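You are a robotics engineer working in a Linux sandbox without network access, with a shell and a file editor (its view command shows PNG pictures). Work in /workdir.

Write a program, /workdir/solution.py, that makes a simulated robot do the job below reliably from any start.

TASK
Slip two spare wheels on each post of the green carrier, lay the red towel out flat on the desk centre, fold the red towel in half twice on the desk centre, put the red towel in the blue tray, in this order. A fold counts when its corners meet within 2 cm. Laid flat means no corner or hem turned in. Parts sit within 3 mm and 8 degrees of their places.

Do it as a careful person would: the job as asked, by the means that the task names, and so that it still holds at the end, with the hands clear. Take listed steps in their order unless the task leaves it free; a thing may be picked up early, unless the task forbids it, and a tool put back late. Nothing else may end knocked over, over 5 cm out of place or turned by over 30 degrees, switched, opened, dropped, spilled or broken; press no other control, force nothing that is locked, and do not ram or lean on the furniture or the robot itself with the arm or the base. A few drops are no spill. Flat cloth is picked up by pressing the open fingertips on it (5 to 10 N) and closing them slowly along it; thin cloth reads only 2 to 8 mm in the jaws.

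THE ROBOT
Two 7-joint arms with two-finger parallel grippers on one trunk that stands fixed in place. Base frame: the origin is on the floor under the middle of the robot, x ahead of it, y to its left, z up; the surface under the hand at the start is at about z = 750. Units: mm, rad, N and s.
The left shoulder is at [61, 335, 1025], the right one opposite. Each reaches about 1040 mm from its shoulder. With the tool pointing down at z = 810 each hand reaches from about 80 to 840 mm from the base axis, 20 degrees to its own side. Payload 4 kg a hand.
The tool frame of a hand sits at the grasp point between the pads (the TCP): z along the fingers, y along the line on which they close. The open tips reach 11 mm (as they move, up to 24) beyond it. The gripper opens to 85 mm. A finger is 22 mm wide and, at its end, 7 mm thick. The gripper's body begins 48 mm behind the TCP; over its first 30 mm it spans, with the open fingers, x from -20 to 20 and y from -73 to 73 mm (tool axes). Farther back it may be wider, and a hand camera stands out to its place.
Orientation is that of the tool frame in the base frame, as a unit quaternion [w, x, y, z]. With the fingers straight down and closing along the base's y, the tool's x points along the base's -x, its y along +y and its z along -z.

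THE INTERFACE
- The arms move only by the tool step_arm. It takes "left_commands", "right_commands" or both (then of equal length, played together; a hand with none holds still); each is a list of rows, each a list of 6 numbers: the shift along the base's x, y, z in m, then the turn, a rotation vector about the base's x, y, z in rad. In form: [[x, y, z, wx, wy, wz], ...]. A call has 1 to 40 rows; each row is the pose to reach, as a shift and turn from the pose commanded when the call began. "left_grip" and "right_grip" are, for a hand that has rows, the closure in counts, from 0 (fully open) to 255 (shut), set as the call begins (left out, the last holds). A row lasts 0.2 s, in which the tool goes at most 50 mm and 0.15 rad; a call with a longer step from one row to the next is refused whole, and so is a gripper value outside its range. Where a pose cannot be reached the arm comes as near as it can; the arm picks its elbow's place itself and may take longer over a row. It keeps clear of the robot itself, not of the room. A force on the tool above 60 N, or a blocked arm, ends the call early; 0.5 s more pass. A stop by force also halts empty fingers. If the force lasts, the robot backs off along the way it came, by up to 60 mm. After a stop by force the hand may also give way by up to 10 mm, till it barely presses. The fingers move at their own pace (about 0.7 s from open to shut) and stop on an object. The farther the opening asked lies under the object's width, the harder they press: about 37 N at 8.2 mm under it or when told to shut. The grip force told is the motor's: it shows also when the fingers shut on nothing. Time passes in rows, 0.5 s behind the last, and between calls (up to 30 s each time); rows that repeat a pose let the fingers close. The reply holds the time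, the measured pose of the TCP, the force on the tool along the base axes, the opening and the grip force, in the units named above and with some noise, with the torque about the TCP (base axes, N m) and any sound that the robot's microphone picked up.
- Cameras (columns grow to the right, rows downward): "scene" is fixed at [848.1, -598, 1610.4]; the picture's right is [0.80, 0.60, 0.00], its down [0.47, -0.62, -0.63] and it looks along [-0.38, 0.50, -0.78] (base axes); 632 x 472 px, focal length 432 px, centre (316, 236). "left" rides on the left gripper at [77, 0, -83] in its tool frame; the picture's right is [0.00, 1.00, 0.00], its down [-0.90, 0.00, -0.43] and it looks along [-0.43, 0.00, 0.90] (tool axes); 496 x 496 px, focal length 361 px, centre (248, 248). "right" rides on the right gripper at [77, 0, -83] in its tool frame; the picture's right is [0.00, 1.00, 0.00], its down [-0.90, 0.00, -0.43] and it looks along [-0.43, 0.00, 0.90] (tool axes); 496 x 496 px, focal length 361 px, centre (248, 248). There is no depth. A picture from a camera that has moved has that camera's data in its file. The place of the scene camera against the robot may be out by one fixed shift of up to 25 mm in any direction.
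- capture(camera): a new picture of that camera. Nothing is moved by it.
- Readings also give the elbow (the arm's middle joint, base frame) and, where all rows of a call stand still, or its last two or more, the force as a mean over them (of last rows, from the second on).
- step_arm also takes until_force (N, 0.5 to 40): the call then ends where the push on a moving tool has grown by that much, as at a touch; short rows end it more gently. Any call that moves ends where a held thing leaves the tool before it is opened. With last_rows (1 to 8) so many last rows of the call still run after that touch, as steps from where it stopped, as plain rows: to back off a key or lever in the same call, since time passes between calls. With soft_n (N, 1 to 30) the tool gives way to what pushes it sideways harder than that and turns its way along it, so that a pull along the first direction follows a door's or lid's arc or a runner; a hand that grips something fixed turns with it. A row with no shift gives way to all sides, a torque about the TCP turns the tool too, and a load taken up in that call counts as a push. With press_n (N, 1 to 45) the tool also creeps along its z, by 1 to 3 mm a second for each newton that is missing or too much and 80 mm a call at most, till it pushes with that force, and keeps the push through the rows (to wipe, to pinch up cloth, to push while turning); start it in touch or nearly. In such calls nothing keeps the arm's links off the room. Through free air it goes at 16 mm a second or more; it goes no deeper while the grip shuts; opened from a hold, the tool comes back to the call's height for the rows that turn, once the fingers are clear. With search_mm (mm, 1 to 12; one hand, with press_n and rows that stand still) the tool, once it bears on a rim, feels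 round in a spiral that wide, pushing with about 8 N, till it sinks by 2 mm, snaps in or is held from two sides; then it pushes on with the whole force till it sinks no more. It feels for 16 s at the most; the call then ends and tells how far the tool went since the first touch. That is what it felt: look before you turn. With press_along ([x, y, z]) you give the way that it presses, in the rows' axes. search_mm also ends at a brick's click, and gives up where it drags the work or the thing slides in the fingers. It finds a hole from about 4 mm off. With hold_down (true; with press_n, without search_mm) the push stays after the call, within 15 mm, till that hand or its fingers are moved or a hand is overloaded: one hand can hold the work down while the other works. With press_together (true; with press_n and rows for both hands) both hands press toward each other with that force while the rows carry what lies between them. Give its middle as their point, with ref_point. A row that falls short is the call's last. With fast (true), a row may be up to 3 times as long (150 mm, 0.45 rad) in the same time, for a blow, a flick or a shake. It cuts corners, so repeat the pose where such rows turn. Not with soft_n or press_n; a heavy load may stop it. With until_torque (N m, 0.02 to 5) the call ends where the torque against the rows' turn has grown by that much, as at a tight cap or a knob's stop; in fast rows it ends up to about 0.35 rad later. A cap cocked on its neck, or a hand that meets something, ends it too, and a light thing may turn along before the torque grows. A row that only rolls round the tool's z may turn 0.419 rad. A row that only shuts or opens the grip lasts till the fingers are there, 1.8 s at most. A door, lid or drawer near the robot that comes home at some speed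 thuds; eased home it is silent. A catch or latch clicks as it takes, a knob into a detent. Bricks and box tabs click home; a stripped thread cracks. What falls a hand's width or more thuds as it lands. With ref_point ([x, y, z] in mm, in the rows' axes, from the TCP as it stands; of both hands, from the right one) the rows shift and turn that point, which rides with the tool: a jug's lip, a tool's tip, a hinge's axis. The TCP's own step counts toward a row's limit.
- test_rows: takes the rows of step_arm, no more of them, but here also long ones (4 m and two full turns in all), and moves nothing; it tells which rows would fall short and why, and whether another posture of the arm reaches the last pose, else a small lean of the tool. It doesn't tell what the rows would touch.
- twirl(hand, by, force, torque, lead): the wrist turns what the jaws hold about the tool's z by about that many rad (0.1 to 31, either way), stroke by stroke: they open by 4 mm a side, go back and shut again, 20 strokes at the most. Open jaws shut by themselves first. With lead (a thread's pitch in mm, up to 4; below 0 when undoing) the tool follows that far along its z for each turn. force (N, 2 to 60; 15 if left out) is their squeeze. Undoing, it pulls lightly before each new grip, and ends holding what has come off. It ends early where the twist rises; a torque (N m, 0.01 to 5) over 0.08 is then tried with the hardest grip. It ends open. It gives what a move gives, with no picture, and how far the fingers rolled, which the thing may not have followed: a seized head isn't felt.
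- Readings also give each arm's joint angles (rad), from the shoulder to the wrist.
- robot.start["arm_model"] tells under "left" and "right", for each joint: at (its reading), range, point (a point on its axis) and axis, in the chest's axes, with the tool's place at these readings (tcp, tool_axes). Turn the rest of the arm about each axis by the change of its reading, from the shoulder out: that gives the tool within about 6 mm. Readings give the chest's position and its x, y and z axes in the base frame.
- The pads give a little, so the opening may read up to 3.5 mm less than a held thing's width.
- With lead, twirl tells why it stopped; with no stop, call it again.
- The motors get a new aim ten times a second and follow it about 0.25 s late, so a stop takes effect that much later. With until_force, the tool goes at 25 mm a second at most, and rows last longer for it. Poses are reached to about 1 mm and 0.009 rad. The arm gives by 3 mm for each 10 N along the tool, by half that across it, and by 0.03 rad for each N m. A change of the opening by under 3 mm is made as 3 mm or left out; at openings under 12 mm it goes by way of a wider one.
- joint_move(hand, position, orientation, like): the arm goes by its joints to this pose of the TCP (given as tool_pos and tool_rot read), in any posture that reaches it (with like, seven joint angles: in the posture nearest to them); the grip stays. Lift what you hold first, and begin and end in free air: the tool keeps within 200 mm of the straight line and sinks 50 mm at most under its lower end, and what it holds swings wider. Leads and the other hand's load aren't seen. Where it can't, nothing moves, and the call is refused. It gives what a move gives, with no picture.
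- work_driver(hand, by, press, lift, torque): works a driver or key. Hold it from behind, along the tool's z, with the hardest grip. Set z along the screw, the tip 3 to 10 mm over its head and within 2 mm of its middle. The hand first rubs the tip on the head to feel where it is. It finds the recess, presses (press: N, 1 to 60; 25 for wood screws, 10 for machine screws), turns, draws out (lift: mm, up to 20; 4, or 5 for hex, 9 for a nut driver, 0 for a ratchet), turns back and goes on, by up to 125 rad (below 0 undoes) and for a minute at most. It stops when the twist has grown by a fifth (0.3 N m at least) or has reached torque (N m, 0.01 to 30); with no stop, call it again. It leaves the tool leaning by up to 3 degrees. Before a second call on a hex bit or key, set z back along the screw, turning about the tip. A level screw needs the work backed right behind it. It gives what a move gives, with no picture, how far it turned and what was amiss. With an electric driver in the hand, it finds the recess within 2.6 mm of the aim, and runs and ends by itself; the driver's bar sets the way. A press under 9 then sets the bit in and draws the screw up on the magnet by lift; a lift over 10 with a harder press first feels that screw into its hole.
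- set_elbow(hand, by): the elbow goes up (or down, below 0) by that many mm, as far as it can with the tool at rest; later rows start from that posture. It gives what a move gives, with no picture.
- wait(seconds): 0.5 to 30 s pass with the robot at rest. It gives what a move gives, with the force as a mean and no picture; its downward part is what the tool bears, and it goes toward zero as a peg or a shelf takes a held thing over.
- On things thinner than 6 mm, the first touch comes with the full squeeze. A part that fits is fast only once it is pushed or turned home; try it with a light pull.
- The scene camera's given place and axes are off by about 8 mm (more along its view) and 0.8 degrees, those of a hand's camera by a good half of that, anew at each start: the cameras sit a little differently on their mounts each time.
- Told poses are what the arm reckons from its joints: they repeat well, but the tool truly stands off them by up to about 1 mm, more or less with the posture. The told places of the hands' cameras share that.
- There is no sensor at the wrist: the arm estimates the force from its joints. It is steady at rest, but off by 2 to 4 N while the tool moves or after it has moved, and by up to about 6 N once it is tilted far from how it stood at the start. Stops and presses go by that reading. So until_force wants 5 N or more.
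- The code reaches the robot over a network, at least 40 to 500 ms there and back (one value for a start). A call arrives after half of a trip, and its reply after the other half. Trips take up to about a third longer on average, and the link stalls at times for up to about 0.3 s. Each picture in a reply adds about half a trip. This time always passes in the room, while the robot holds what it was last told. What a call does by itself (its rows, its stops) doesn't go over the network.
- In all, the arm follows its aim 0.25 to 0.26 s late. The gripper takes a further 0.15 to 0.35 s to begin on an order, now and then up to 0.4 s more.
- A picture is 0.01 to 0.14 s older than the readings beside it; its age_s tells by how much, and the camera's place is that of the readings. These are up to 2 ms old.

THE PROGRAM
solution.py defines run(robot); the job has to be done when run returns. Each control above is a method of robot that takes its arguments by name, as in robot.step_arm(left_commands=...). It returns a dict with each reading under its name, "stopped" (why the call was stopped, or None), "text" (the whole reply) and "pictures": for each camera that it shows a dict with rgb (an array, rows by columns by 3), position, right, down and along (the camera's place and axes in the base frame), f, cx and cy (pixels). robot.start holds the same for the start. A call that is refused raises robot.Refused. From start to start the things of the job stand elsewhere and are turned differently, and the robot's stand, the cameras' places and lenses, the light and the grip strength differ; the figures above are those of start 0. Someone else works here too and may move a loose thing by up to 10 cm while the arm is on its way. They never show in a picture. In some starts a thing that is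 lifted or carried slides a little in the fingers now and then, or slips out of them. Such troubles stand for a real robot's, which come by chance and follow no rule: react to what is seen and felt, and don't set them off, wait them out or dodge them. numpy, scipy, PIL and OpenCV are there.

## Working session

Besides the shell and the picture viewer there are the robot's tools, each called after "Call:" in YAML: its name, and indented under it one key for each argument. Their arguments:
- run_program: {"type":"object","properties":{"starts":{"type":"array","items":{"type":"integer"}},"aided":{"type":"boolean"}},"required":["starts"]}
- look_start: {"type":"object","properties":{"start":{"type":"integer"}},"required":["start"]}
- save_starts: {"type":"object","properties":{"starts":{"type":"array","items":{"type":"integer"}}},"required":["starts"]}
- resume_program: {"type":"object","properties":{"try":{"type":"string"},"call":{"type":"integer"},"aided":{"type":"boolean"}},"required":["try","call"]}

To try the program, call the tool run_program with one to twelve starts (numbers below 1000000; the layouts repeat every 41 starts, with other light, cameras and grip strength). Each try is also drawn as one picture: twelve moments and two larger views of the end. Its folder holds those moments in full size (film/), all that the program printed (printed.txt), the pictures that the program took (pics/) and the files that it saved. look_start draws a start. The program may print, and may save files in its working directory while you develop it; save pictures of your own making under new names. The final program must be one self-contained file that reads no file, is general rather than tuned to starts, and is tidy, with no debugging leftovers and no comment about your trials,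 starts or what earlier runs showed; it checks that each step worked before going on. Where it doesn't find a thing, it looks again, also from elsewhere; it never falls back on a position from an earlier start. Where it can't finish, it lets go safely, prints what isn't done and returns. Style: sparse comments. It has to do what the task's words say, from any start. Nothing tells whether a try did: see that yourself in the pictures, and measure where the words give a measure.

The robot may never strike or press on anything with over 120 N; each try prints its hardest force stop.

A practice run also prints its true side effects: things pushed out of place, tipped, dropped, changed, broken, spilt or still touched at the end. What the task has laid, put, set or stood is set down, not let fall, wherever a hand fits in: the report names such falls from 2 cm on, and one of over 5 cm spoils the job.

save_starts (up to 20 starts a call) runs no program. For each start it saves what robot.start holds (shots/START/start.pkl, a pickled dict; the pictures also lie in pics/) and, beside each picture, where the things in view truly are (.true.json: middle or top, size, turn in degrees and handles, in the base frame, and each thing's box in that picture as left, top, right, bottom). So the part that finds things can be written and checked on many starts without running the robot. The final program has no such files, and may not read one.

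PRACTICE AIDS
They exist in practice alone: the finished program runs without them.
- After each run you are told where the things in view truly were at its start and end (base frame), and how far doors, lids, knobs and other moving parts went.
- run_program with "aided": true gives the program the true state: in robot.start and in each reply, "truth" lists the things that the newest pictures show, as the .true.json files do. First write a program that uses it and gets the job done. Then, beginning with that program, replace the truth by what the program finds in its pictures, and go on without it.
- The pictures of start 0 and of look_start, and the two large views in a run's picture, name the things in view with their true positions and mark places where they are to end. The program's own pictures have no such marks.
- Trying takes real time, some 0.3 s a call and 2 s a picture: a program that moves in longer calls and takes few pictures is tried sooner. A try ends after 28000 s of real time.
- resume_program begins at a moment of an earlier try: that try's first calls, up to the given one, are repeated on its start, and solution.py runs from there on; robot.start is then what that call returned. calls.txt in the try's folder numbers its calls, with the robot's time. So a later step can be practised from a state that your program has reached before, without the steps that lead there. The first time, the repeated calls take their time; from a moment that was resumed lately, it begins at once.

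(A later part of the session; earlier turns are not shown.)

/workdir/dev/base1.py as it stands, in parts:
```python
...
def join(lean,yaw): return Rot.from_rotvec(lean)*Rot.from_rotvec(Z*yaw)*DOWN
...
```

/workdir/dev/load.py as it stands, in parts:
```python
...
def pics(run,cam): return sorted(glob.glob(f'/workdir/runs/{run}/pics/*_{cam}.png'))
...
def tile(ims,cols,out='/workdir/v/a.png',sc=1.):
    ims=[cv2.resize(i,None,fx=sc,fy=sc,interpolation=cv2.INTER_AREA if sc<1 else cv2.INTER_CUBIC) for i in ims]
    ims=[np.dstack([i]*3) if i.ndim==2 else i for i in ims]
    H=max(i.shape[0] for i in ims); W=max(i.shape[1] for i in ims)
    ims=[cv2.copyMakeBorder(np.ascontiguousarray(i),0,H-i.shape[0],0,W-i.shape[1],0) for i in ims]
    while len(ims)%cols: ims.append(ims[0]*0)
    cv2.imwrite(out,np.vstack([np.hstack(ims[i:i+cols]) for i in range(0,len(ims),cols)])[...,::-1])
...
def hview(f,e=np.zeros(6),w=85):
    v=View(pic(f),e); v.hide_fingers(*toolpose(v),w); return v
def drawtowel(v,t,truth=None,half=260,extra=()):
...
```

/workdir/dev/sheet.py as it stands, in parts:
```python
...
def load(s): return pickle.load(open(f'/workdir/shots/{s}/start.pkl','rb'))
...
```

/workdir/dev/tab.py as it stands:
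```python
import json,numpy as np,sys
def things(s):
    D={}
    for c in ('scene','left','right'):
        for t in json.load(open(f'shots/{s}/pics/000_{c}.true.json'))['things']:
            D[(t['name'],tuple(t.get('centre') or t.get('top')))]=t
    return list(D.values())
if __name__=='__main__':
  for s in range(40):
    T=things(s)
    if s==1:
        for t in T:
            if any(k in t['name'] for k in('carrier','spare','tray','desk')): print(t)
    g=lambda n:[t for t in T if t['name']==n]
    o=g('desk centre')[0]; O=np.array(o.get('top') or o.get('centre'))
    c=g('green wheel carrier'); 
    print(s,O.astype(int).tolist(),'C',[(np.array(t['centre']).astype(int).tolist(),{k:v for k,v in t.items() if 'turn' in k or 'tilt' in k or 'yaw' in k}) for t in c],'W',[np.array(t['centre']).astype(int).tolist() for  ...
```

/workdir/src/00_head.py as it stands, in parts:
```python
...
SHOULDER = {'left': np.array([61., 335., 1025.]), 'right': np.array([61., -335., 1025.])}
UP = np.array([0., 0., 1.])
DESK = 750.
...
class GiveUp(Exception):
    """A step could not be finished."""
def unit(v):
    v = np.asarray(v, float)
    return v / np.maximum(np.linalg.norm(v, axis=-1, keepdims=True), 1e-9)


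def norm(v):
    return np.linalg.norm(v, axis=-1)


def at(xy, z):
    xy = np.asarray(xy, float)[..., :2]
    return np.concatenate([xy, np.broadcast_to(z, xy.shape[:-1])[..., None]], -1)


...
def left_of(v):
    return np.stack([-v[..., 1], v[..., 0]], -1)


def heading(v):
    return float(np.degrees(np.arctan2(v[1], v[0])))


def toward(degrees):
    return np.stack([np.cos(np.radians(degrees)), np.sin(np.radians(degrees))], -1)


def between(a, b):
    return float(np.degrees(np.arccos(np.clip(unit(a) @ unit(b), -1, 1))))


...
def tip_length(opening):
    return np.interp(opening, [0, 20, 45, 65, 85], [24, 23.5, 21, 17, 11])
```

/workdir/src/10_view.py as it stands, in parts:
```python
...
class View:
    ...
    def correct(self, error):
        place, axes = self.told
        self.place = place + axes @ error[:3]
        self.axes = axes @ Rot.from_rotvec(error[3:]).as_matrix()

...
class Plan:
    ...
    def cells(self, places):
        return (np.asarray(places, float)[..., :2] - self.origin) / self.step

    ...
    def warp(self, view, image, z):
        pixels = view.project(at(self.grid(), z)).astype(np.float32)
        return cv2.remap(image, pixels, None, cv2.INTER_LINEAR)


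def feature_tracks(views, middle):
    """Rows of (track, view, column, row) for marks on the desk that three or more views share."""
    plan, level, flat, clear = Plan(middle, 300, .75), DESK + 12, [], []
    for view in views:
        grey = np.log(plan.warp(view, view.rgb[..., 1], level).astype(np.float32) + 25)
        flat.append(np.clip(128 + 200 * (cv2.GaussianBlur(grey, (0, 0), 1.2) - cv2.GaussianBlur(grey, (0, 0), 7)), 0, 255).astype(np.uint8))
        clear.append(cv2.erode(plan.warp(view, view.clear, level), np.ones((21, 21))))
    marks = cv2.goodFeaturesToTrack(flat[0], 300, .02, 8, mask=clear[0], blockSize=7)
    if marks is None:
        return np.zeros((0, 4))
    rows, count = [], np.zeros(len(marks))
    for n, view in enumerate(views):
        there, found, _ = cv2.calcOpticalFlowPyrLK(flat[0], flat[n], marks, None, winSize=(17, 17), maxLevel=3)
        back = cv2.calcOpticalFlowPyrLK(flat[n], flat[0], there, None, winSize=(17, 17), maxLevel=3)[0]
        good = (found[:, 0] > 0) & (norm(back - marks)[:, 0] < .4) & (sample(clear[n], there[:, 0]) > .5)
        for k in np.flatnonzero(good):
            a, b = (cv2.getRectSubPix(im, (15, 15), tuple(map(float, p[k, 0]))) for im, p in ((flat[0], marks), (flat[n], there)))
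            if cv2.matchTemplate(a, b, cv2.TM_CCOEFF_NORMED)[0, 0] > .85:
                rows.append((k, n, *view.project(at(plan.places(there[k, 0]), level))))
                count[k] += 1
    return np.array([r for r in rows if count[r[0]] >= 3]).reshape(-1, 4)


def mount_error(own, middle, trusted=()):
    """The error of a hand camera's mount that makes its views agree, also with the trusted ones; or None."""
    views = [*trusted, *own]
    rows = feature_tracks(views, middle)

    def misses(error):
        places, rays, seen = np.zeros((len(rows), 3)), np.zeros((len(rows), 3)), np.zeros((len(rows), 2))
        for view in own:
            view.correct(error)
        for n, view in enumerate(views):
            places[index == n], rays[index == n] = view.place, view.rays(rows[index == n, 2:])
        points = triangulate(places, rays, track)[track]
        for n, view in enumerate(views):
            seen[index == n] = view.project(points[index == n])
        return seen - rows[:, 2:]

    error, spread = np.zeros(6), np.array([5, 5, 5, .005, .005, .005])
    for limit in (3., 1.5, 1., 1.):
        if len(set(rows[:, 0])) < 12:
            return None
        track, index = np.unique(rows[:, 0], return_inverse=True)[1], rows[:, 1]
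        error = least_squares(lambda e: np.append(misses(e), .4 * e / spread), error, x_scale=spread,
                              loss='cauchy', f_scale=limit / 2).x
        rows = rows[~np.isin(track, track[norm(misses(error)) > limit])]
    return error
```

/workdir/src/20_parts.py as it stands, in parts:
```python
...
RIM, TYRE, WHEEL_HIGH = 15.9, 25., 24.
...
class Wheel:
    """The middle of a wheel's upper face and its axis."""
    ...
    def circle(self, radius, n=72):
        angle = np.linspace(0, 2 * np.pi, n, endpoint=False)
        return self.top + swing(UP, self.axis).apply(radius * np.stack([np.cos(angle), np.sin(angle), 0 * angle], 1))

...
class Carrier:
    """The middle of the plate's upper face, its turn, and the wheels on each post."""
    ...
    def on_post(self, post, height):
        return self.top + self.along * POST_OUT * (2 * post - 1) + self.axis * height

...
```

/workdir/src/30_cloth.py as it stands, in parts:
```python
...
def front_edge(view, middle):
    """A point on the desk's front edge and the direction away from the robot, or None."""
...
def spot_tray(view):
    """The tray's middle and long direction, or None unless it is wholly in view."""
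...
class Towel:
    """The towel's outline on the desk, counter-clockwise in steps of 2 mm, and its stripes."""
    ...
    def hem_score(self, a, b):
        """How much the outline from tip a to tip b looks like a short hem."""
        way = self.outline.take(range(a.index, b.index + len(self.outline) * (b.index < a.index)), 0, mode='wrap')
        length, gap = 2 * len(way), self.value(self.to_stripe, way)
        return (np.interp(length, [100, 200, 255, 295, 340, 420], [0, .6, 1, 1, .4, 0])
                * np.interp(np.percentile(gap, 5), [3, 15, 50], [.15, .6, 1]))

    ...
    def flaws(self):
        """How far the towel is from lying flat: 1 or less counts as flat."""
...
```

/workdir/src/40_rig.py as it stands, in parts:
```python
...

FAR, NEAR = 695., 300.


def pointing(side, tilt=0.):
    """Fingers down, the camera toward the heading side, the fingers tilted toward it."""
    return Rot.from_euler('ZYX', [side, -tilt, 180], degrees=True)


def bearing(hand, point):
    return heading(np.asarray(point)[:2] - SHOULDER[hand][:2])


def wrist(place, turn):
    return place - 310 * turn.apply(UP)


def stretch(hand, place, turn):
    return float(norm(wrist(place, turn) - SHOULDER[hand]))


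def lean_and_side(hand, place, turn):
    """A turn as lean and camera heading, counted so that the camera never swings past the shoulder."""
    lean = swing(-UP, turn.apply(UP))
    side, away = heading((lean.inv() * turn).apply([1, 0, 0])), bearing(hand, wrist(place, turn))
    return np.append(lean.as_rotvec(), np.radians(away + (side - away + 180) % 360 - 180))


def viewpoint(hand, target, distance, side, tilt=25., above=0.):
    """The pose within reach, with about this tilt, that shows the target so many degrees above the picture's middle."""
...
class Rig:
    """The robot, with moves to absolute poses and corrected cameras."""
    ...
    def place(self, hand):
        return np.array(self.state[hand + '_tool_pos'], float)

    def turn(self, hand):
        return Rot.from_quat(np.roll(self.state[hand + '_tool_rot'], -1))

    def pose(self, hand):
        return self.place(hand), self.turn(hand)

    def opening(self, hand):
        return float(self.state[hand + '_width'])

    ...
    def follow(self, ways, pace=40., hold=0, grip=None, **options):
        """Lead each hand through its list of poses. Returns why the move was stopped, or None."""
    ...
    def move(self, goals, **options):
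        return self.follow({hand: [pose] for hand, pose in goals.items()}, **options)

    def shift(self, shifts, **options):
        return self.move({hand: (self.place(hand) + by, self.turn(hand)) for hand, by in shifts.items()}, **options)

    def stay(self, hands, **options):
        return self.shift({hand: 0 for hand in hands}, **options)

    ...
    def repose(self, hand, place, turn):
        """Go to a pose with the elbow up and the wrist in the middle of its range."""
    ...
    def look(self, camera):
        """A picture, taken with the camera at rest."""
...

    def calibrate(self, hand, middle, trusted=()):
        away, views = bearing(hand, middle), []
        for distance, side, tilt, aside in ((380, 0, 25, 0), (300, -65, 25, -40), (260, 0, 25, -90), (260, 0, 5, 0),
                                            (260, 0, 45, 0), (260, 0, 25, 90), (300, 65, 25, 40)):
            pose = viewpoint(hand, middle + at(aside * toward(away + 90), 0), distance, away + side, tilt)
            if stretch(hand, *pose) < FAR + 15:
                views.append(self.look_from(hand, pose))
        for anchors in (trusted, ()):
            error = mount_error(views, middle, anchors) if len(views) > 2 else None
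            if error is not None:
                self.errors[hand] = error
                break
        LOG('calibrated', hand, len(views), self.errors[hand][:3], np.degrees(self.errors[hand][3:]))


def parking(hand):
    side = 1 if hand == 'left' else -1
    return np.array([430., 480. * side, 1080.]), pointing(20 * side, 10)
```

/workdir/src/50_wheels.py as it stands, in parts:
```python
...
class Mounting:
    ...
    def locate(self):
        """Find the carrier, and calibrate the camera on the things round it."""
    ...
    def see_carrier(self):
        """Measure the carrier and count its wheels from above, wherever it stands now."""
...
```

```bash
cd /workdir && python - <<'E'
import re
s=open('src/10_view.py').read()
s=s.replace('''def mount_error(own, middle, trusted=()):
    """The error of a hand camera's mount that makes its views agree, also with the trusted ones; or None."""
    views = [*trusted, *own]
''','''def mount_error(views, middle):
    """The error of a hand camera's mount that makes its views agree, or None."""
''').replace('''        for view in own:
            view.correct(error)
        for n, view in enumerate(views):
            places''','''        for n, view in enumerate(views):
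            view.correct(error)
            places''')
open('src/10_view.py','w').write(s)
s=open('src/40_rig.py').read()
s=s.replace('def calibrate(self, hand, middle, trusted=()):','def calibrate(self, hand, middle):')
s=s.replace('''        for anchors in (trusted, ()):
            error = mount_error(views, middle, anchors) if len(views) > 2 else None
            if error is not None:
                self.errors[hand] = error
                break
''','''        error = mount_error(views, middle) if len(views) > 2 else None
        if error is not None:
            self.errors[hand] = error
''')
s=s.replace('''FAR, NEAR = 695., 300.
''','''FAR, NEAR = 695., 300.
OUTWARD = {'left': 1, 'right': -1}
HAND_BALLS = np.array([[0, 20, 12, 13], [0, -20, 12, 13], [0, 30, -15, 18], [0, -30, -15, 18], [0, 38, -45, 25], [0, -38, -45, 25],
                       [0, 0, -80, 48], [77, 0, -90, 30], [0, 0, -140, 48], [-60, 0, -175, 45], [0, 0, -220, 52], [0, 0, -300, 58]], float)
''')
s=s.replace('''    return float(norm(wrist(place, turn) - SHOULDER[hand]))
''','''    return norm(wrist(place, turn) - SHOULDER[hand])


def balls(place, turn):
    """The middles of the balls that stand for a hand."""
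    return place[..., None, :] + HAND_BALLS[:, :3] @ np.swapaxes(turn.as_matrix(), -1, -2)


def gap(first, second):
    """The room between two hands, given as balls."""
    return (norm(first[..., None, :] - second[..., None, :, :]) - HAND_BALLS[:, 3:] - HAND_BALLS[:, 3]).min((-1, -2))


def reaching(hand, tips, turn):
    """The pose with the shut fingertips at a point, leaned as little as the arm's reach allows."""
    leans = np.array(sorted(range(-30, 73, 2), key=abs))
    turns = Rot.from_rotvec(np.radians(leans)[:, None] * at(toward(bearing(hand, tips) - 90), 0)) * turn
    places = tips - turns.apply(24 * UP)
    reach = stretch(hand, places, turns)
    best = np.maximum(np.maximum(reach - FAR + 12, NEAR + 12 - reach), 0).argmin()
    return places[best], turns[best]
''')
s=s.replace('''    def shift(self, shifts''','''    def room(self, ways):
        """The least room between the hands while they follow these ways."""
        rows = self.rows({hand: ways.get(hand, [self.pose(hand)] * len(next(iter(ways.values())))) for hand in HANDS}, 25., 0)
        return min(gap(balls(*a), balls(*b)) for a, b in zip(*rows.values()))

    def travel(self, goals, **options):
        """Move both hands through free air, together or in the order that keeps them apart."""
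        orders = [{hand: [goals[hand]] for hand in HANDS}]
        orders += [{first: [goals[first]] * 2, second: [self.pose(second), goals[second]]} for first, second in (HANDS, HANDS[::-1])]
        return self.follow(max(orders, key=lambda ways: round(min(self.room(ways), 40) / 4)), **options)

    def shift(self, shifts''')
s=s.replace('''    side = 1 if hand == 'left' else -1
    return np.array([430., 480. * side, 1080.]), pointing(20 * side, 10)''','''    return np.array([430., 480. * OUTWARD[hand], 1080.]), pointing(20 * OUTWARD[hand], 10)''')
open('src/40_rig.py','w').write(s)
E
cat > src/05_log.py <<'E'
np.set_printoptions(precision=2, suppress=True, linewidth=200)


def LOG(*a):
    import re
    with open('log.txt', 'a') as f:
        print(re.sub(r'(\.\d\d)\d+', r'\1', ' '.join(str(x) for x in a).replace('array', '').replace('np.float64', '')), file=f)


def LOGPIC(rig, view, t, marks=()):
    im = t.plan.warp(view, view.rgb, 753).copy()
    P = lambda p: tuple(np.round(t.plan.cells(p)).astype(int))
    if t.found:
        cv2.polylines(im, [np.round(t.plan.cells(t.outline)).astype(np.int32)], True, (0, 160, 255), 1)
        for k in t.tips():
            cv2.circle(im, P(k.point), int(2 + 10 * k.score), (0, 200, 0), 1)
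    for th in rig.state.get('truth', []):
        if th['name'] == 'red towel':
            for c in th['own_corners']:
                cv2.circle(im, P(np.array(c)), 3, (0, 0, 255), -1)
    for hand, (p, r) in dict(marks).items():
        y = r.apply([0, 18, 0])
        cv2.line(im, P(p - y), P(p + y), (255, 255, 0) if hand == 'left' else (0, 0, 0), 3)
        cv2.line(im, P(p), P(p + r.apply([40, 0, 0])), (255, 255, 0) if hand == 'left' else (0, 0, 0), 1)
    c = np.round(t.plan.cells(t.middle)) if t.found else (420, 420)
    im = cv2.getRectSubPix(im, (540, 540), (float(c[0]), float(c[1])))
    cv2.imwrite('plan_%05d.jpg' % (10 * rig.state['clock']), np.ascontiguousarray(im.transpose(1, 0, 2)[::-1, ::-1, ::-1]))
E
cat > src/60_towel.py <<'E'
# ---------------------------------------------------------------- handling the towel

PINCH_OPENING = 36.
PRESS = {'press_n': 7, 'press_along': [0, 0, -1]}
Grip = namedtuple('Grip', 'point turn side cost')


def touching(point, turn, opening, height=0.):
    """The tool's place when its lowest fingertip is this high over a point of the desk."""
    x, y, z = np.moveaxis(turn.as_matrix(), -1, 0)
    return at(point, DESK + height + 11 * abs(x[..., 2]) + (opening / 2 + 7) * abs(y[..., 2])) - z * tip_length(opening)


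def wrapped(degrees):
    return (degrees + 180) % 360 - 180


class Desk:
    """The free lane of the desk: u runs from the front edge away from the robot, v to the left of the lane's middle."""

    def __init__(self, edge, away, carrier, tray, heap):
        self.away, self.leftward, self.heading = away, left_of(away), heading(away)
        self.carrier, self.tray = carrier, tray
        right = ((carrier.corners()[:, :2] - edge) @ self.leftward).max()
        left = ((self.tray_rim()[:, :2] - edge) @ self.leftward).min()
        middle = np.median([right + 240, left - 215, (heap - edge) @ self.leftward - 10])
        self.origin = edge + self.leftward * np.median([right + 190, middle, left - 180] if left - right > 370 else (left + right) / 2)

    def spot(self, u, v=0., z=DESK):
        return at(self.origin + u * self.away + v * self.leftward, z)

    def uv(self, points):
        return (np.asarray(points)[..., :2] - self.origin) @ np.array([self.away, self.leftward]).T

    def tray_rim(self):
        middle, along = self.tray
        corners = middle + np.array([[1, 1], [-1, 1], [-1, -1], [1, -1], [1, 1]]) * (TRAY / 2 + 3) @ [along, left_of(along)]
        return at(np.concatenate([np.linspace(a, b, 24) for a, b in zip(corners, corners[1:])]), DESK + 30)

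    def obstacles(self):
        stacks = [Wheel(self.carrier.on_post(post, h), UP).circle(TYRE)[::4] for post in (0, 1) for h in (10, 35, 60)]
        return np.concatenate([self.tray_rim(), self.tray_rim() - 16 * UP, self.carrier.corners(), *stacks])


class Laundry:
    def __init__(self, rig, carrier):
        self.rig, self.carrier = rig, carrier
        self.desk, self.middle, self.view, self.tried = None, None, None, []

    def overhead(self, target, distance, side):
        self.rig.travel({'left': parking('left'), 'right': viewpoint('right', at(target, DESK), distance, side, 25, 8)}, grip=85, hold=2)
        self.view = self.rig.look('right')
        return self.view

    def survey(self):
        """Find the towel, the desk's front edge and the tray."""
        outward = unit(self.carrier.top[:2])
        self.middle, side = self.carrier.top[:2] + 300 * left_of(outward) - 80 * outward, None
        edge = tray = heap = None
        for back, aside in ((90, 0), (60, 230), (170, 0), (60, 330), (0, -120), (150, 150), (-100, 100), (0, 420)):
            away = edge[1] if edge else unit(self.middle)
            view = self.overhead(self.middle - back * away + aside * left_of(away), 540, heading(away))
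            towel = Towel(view, self.middle)
            if towel.found and heap is None:
                self.middle = towel.middle
                heap = towel.middle if towel.whole else None
            edge, tray = edge or front_edge(view, self.middle), spot_tray(view) or tray
            LOG('survey', edge, tray, heap)
            if edge and tray and heap is not None:
                self.desk = Desk(*edge, self.carrier, tray, heap)
                LOG('desk', self.desk.origin, self.desk.heading, self.desk.spot(205))
                return
        raise GiveUp('the %s was not found' % ('towel' if heap is None else 'tray' if edge else "desk's edge"))

    def see(self):
        """The towel, seen whole from above."""
        for distance, back, aside in ((500, 0, 0), (540, 0, 0), (580, 40, 0), (580, 0, 150), (580, 0, -150), (580, 150, 0)):
            view = self.overhead(self.middle - back * self.desk.away + aside * self.desk.leftward, distance, self.desk.heading)
            self.desk.tray = spot_tray(view) or self.desk.tray
            towel = Towel(view, self.middle)
            if towel.found:
                self.middle = towel.middle
                if towel.whole:
                    return towel
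        raise GiveUp('the towel could not be seen whole')

    def pinch(self, grips, opening=PINCH_OPENING, steps=(26, 16, 0), thick=0., outward=None):
        """Press the open fingertips on the cloth and close them. At a thick edge, the hand rolls so that both tips bear."""
        def rolled(hand, width):
            roll = np.arcsin(thick / (max(width, 13) + 7)) * at(left_of(outward), 0) if thick else np.zeros(3)
            return Rot.from_rotvec(roll) * grips[hand][1]

        def poses(height):
            return {hand: (touching(grips[hand][0], rolled(hand, opening), opening, height), rolled(hand, opening)) for hand in grips}

        rig = self.rig
        rig.travel({**{hand: parking(hand) for hand in HANDS}, **poses(110)}, grip=opening)
        rig.move(poses(30), pace=25)
        rig.move(poses(6), pace=5, hold=1, until_force=10)
        rig.stay(grips, hold=5, **PRESS)
        for width in steps:
            rig.move({hand: (rig.place(hand), rolled(hand, width)) for hand in grips}, hold=2, grip=width, **PRESS)
        rig.shift({hand: 26 * UP for hand in grips}, pace=13)
        LOG('pinched', {hand: rig.opening(hand) for hand in grips})
        return self.holding(grips)

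    def holding(self, hands):
        return [hand for hand in hands if 1.2 < self.rig.opening(hand) < 30]

    def tips(self, hand):
        return self.rig.place(hand) + self.rig.turn(hand).apply(24 * UP)

    def let_go(self, hands, opening=40, away=np.zeros(2)):
        self.rig.stay(hands, grip=opening)
        self.rig.follow({hand: [reaching(hand, self.tips(hand) + at(away, z), self.rig.turn(hand)) for z in (35, 100)] for hand in hands}, pace=25)

    def corner_grips(self, hand, tip, hem):
        """The best ways for a hand to take a tip from which the hem leaves in the direction hem."""
        desk, sign = self.desk, OUTWARD[hand]
        swings, tilts = (a.ravel() for a in np.meshgrid(np.arange(-90, 136, 15), np.arange(-20, 61, 5)))
        sides = bearing(hand, tip.point) + sign * swings
        turns = Rot.from_euler('ZYX', np.stack([sides, -tilts, 180 + 0 * tilts], 1), degrees=True)
        points = tip.point + tip.inward * (15 + 13 * abs(toward(sides) @ tip.inward))[:, None]
        places = touching(points, turns, PINCH_OPENING)
        reach = stretch(hand, places, turns)
        room = (norm(balls(places, turns)[:, :, None] - desk.obstacles()) - HAND_BALLS[:, 3:]).min((1, 2))
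        final = sign * wrapped(sides - hem - sign * 90)
        eased = np.clip(final, -10, 100)
        cost = (abs(tilts) / 80 + abs(final - eased) / 90 + np.maximum(8 - room, 0) / 8
                + np.maximum(np.maximum(reach - FAR + 8, NEAR - reach), 0) / 10 + np.maximum(8 - desk.uv(points)[:, 0], 0) / 10)
        return [Grip(points[i], turns[i], desk.heading + sign * eased[i], cost[i]) for i in np.argsort(cost)[:30]]

    def choose(self, towel):
        """Grips for both hands at the ends of a short hem, or else for one hand at a corner."""
        desk, options = self.desk, []
        tips = sorted(towel.tips(), key=lambda tip: -tip.score)[:8]
        worth = {tip.index: tip.score - .35 * sum(norm(tip.point - p) < 18 for p in self.tried) for tip in tips}
        ways = {(hand, tip.index, end): self.corner_grips(hand, tip, heading(tip.inward) + end)
                for hand in HANDS for tip in tips for end in (-45, 45)}
        for (a, b), (first, second) in itertools.product(itertools.permutations(tips, 2), (HANDS, HANDS[::-1])):
            hem, grips = towel.hem_score(a, b), {first: ways[first, a.index, -45], second: ways[second, b.index, 45]}
            if hem > .05 and norm(a.point - b.point) > 110:
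                left, right = (np.array([balls(touching(g.point, g.turn, PINCH_OPENING), g.turn) for g in grips[hand]]) for hand in HANDS)
                cost = np.add.outer(*([g.cost for g in grips[hand]] for hand in HANDS)) + np.maximum(25 - gap(left[:, None], right), 0) / 10
                i, j = np.unravel_index(cost.argmin(), cost.shape)
                best = {'left': grips['left'][i], 'right': grips['right'][j]}
                crossed = 90 - between(best['left'].point - best['right'].point, np.array([0, 1.]))
                options.append((worth[a.index] + worth[b.index] + hem - .5 * cost.min() - max(-crossed, 0) / 20, best, (a, b)))
        for tip, hand in itertools.product(tips, HANDS):
            grip = min(ways[hand, tip.index, -45][0], ways[hand, tip.index, 45][0], key=lambda g: g.cost)
            options.append((worth[tip.index] + .3 - grip.cost, {hand: grip}, (tip,)))
        if not options:
            raise GiveUp('the towel shows no corner')
        score, grips, taken = max(options, key=lambda o: o[0])
        self.tried += [tip.point for tip in taken]
        LOG('choose', [round(o[0], 2) for o in sorted(options, key=lambda o: -o[0])[:4]], [(t.score, t.traits) for t in taken], {h: (g.point, g.side, g.cost) for h, g in grips.items()})
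        return grips

    def hang(self, grips):
        """Lift the towel clear of the desk and pull the held hem taut. Returns the hands' distance."""
        rig, desk = self.rig, self.desk
        start = {hand: self.tips(hand) for hand in grips}
        middle, line = np.mean(list(start.values()), 0), (start['left'] - start['right'])[:2] if len(grips) > 1 else desk.leftward * 1e-3
        span, ways = np.clip(norm(line), 190, 205) * (len(grips) > 1), {hand: [] for hand in grips}
        for part, z in ((.1, 880), (.4, 990), (.7, 1080), (1, 1150)):
            half = toward(heading(line) + part * wrapped(desk.heading + 90 - heading(line))) * (norm(line) + part * (span - norm(line))) / 2
            for hand, grip in grips.items():
                a = lean_and_side(hand, *rig.pose(hand))
                side = np.degrees(a[3]) + part * (bearing(hand, start[hand]) + wrapped(grip.side - bearing(hand, start[hand])) - np.degrees(a[3]))
                point = at(middle[:2] + part * (desk.spot(70) - middle)[:2] + OUTWARD[hand] * half, z)
                ways[hand].append(reaching(hand, point, Rot.from_rotvec(a[:3] * (1 - part)) * pointing(side)))
        LOG('hang room', rig.room(ways))
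        rig.follow(ways, pace=30, hold=1)
        if len(self.holding(grips)) < 2:
            return span
        rig.shift({hand: at(desk.leftward * OUTWARD[hand] * (320 - span) / 2, 0) for hand in HANDS}, pace=2.5, until_force=5)
        LOG('taut', norm(self.tips('left') - self.tips('right')), [(rig.opening(h), rig.state[h + '_ft_force']) for h in HANDS])
        return norm(self.tips('left') - self.tips('right')) - 8

    def lay(self, grips, span):
        """Draw the hanging towel over the front edge onto the desk."""
        rig, desk = self.rig, self.desk
        for stage, pace in ((((-35, 1150), (-35, 900)), 45), (((40, 800), (240, 780), (368, 760)), 25)):
            for _ in range(3):
                if not rig.follow({hand: [reaching(hand, desk.spot(u, OUTWARD[hand] * span / 2, z), pointing(grip.side)) for u, z in stage]
                                   for hand, grip in grips.items()}, pace=pace):
                    break
                stage = [(u, z) for u, z in stage if z < min(self.tips(hand)[2] for hand in grips)] or stage[-1:]
        LOG('laid', [rig.opening(h) for h in grips])
        self.let_go(grips)
        self.middle = desk.spot(205)[:2]

    def spread(self):
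        """Shake out and lay the towel till it lies flat along the lane."""
        for _ in range(12):
            towel = self.see()
            if towel.flaws() <= 1:
                LOGPIC(self.rig, self.view, towel)
                return towel
            grips = self.choose(towel)
            LOGPIC(self.rig, self.view, towel, {h: (at(g.point, 0), g.turn) for h, g in grips.items()})
            if len(self.pinch(grips)) == len(grips):
                self.lay(grips, self.hang(grips))
            else:
                self.let_go(grips)
        raise GiveUp('the towel does not lie flat')


E
cat > dev/r_towel.py <<'E'
def run(robot):
    rig = Rig(robot)
    rig.repose('left', *parking('left'))
    m = Mounting(rig)
    try:
        m.locate()
        m.see_carrier()
        l = Laundry(rig, m.carrier)
        l.survey()
        l.spread()
    except GiveUp as e:
        print('Not done:', e)
    print('END', rig.state['clock'])
E
cat > dev/t_choose.py <<'E'
from load import *
import types
os.chdir('/tmp')
ims=[]
for s in (1,5,11,13,14,23):
    os.chdir('/workdir'); T=things(s); os.chdir('/tmp'); g=lambda n:[t for t in T if t['name']==n][0]
    e=np.load(f'/workdir/dev/mount{s}.npy')
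    v=hview(pics(f'023_start{s}','right')[9],e)
    m=np.array(g('red towel')['centre'][:2]); t=Towel(v,m)
    O=np.array(g('desk centre')['top'][:2]); away=toward(-45. if s==5 else 0.)
    c=g('green wheel carrier'); car=Carrier(at(c['centre'][:2],762),Rot.from_euler('z',c['yaw'],degrees=True))
    tr=g('pit tray'); d=Desk(O-205*away,away,car,(np.array(tr['top'][:2]),toward(tr['yaw']+90)),t.middle)
    print(s,d.uv(O))
    l=Laundry(None,car); l.desk=d; t0=time.time(); G=l.choose(t); print(time.time()-t0,{h:(g.point,g.turn.as_euler('ZYX',degrees=True),g.side,g.cost) for h,g in G.items()})
    ex=[]
    for h,g_ in G.items():
        p=at(g_.point,0); y=g_.turn.apply([0,18,0]); col=(255,255,0) if h=='left' else (0,0,0)
        ex+=[(p-y,p+y,col),(p,p+g_.turn.apply([40,0,0]),col)]
    ims.append(drawtowel(v,t,g('red towel')['own_corners'],200,ex))
tile(ims,3,sc=1.)
E
python dev/t_choose.py
```

```text
1 [205.   -22.38]
0.5602283477783203 {'left': (array([758.53, 125.22]), array([120.25,  15.  , 180.  ]), np.float64(79.49992310339371), np.float64(0.1875)), 'right': (array([780.35, -81.86]), array([-12.34, -20.  , 180.  ]), np.float64(5.506306619643226), np.float64(0.25))}
5 [205.    12.81]
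1.023280382156372 {'left': (array([ 536.42, -367.69]), array([-25.03, -40.  , 180.  ]), np.float64(-55.0), np.float64(0.9186992235961795)), 'right': (array([ 478.81, -569.68]), array([-136.4,    0. ,  180. ]), np.float64(-144.5301233063787), np.float64(0.0))}
11 [205.   -42.11]
0.7241194248199463 {'left': (array([696.23, 234.82]), array([127.4,   0. , 180. ]), np.float64(33.44594600547134), np.float64(0.0)), 'right': (array([800.8,  54.9]), array([ 11.39, -30.  , 180.  ]), np.float64(-4.855127734283741), np.float64(0.375))}
13 [205.   -29.07]
0.8536930084228516 {'left': (array([729.93, 111.95]), array([117.87,   5.  , 180.  ]), np.float64(35.484211389039956), np.float64(0.0625)), 'right': (array([867.86, -37.61]), array([  4.17, -35.  , 180.  ]), np.float64(-24.05925478637812), np.float64(0.4375))}
14 [205.   -17.74]
1.0335078239440918 {'left': (array([438.44,  -4.48]), array([  77.6,    0. , -180. ]), np.float64(63.56694442699498), np.float64(0.0)), 'right': (array([ 479.23, -179.4 ]), array([  3.86,   0.  , 180.  ]), np.float64(0.1689103693734637), np.float64(0.0))}
23 [205.    11.44]
0.6157135963439941 {'left': (array([520.95, 147.06]), array([ 54.64,   0.  , 180.  ]), np.float64(-10.0), np.float64(0.9897561863507928)), 'right': (array([660.83,  -8.07]), array([-63.02,   0.  , 180.  ]), np.float64(-84.81437064158433), np.float64(0.0))}
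```

View /workdir/v/a.png

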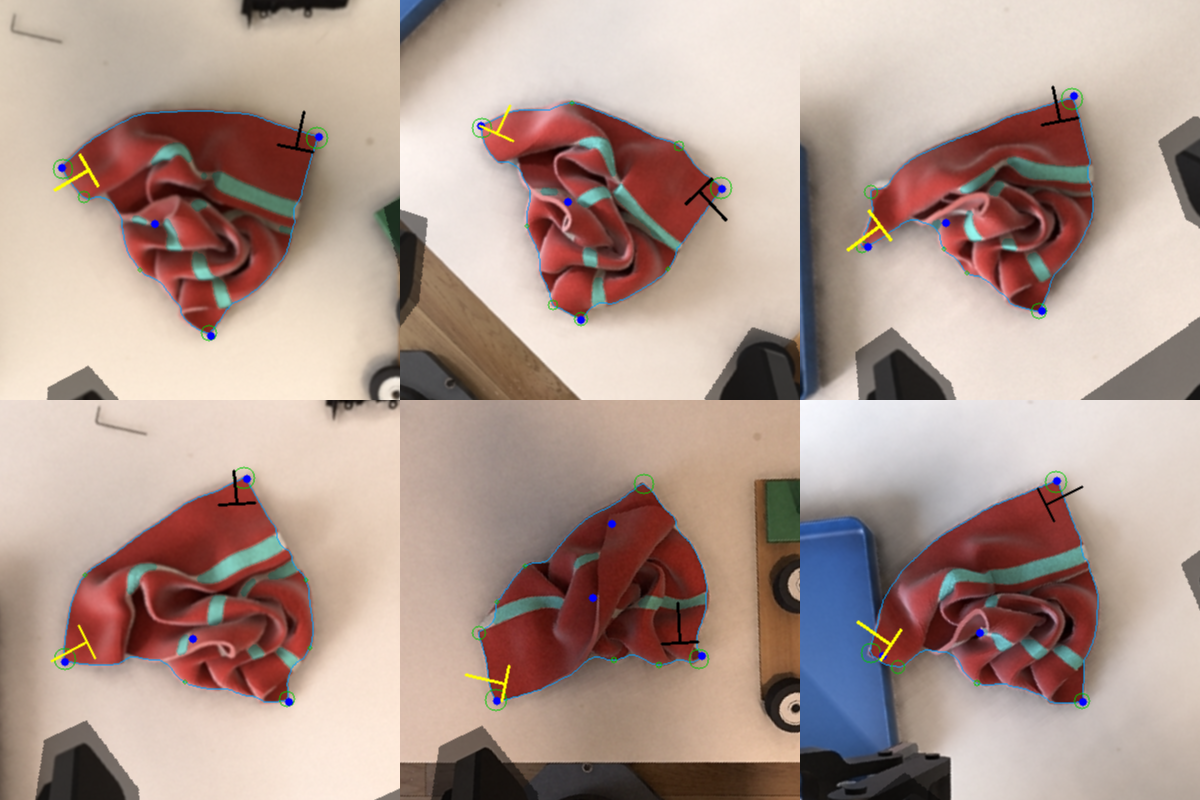

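```bash
cd /workdir && cat > b.sh <<'E'
#!/bin/bash
cat src/[0-8]*.py dev/$1.py > solution.py; python -m pyflakes solution.py 2>/dev/null; python -c "import ast;ast.parse(open('solution.py').read())"
E
chmod +x b.sh; sed -i 's/for _ in range(12):/for _ in range(4):/' src/60_towel.py; ./b.sh r_towel
```

```text
(no output)
```

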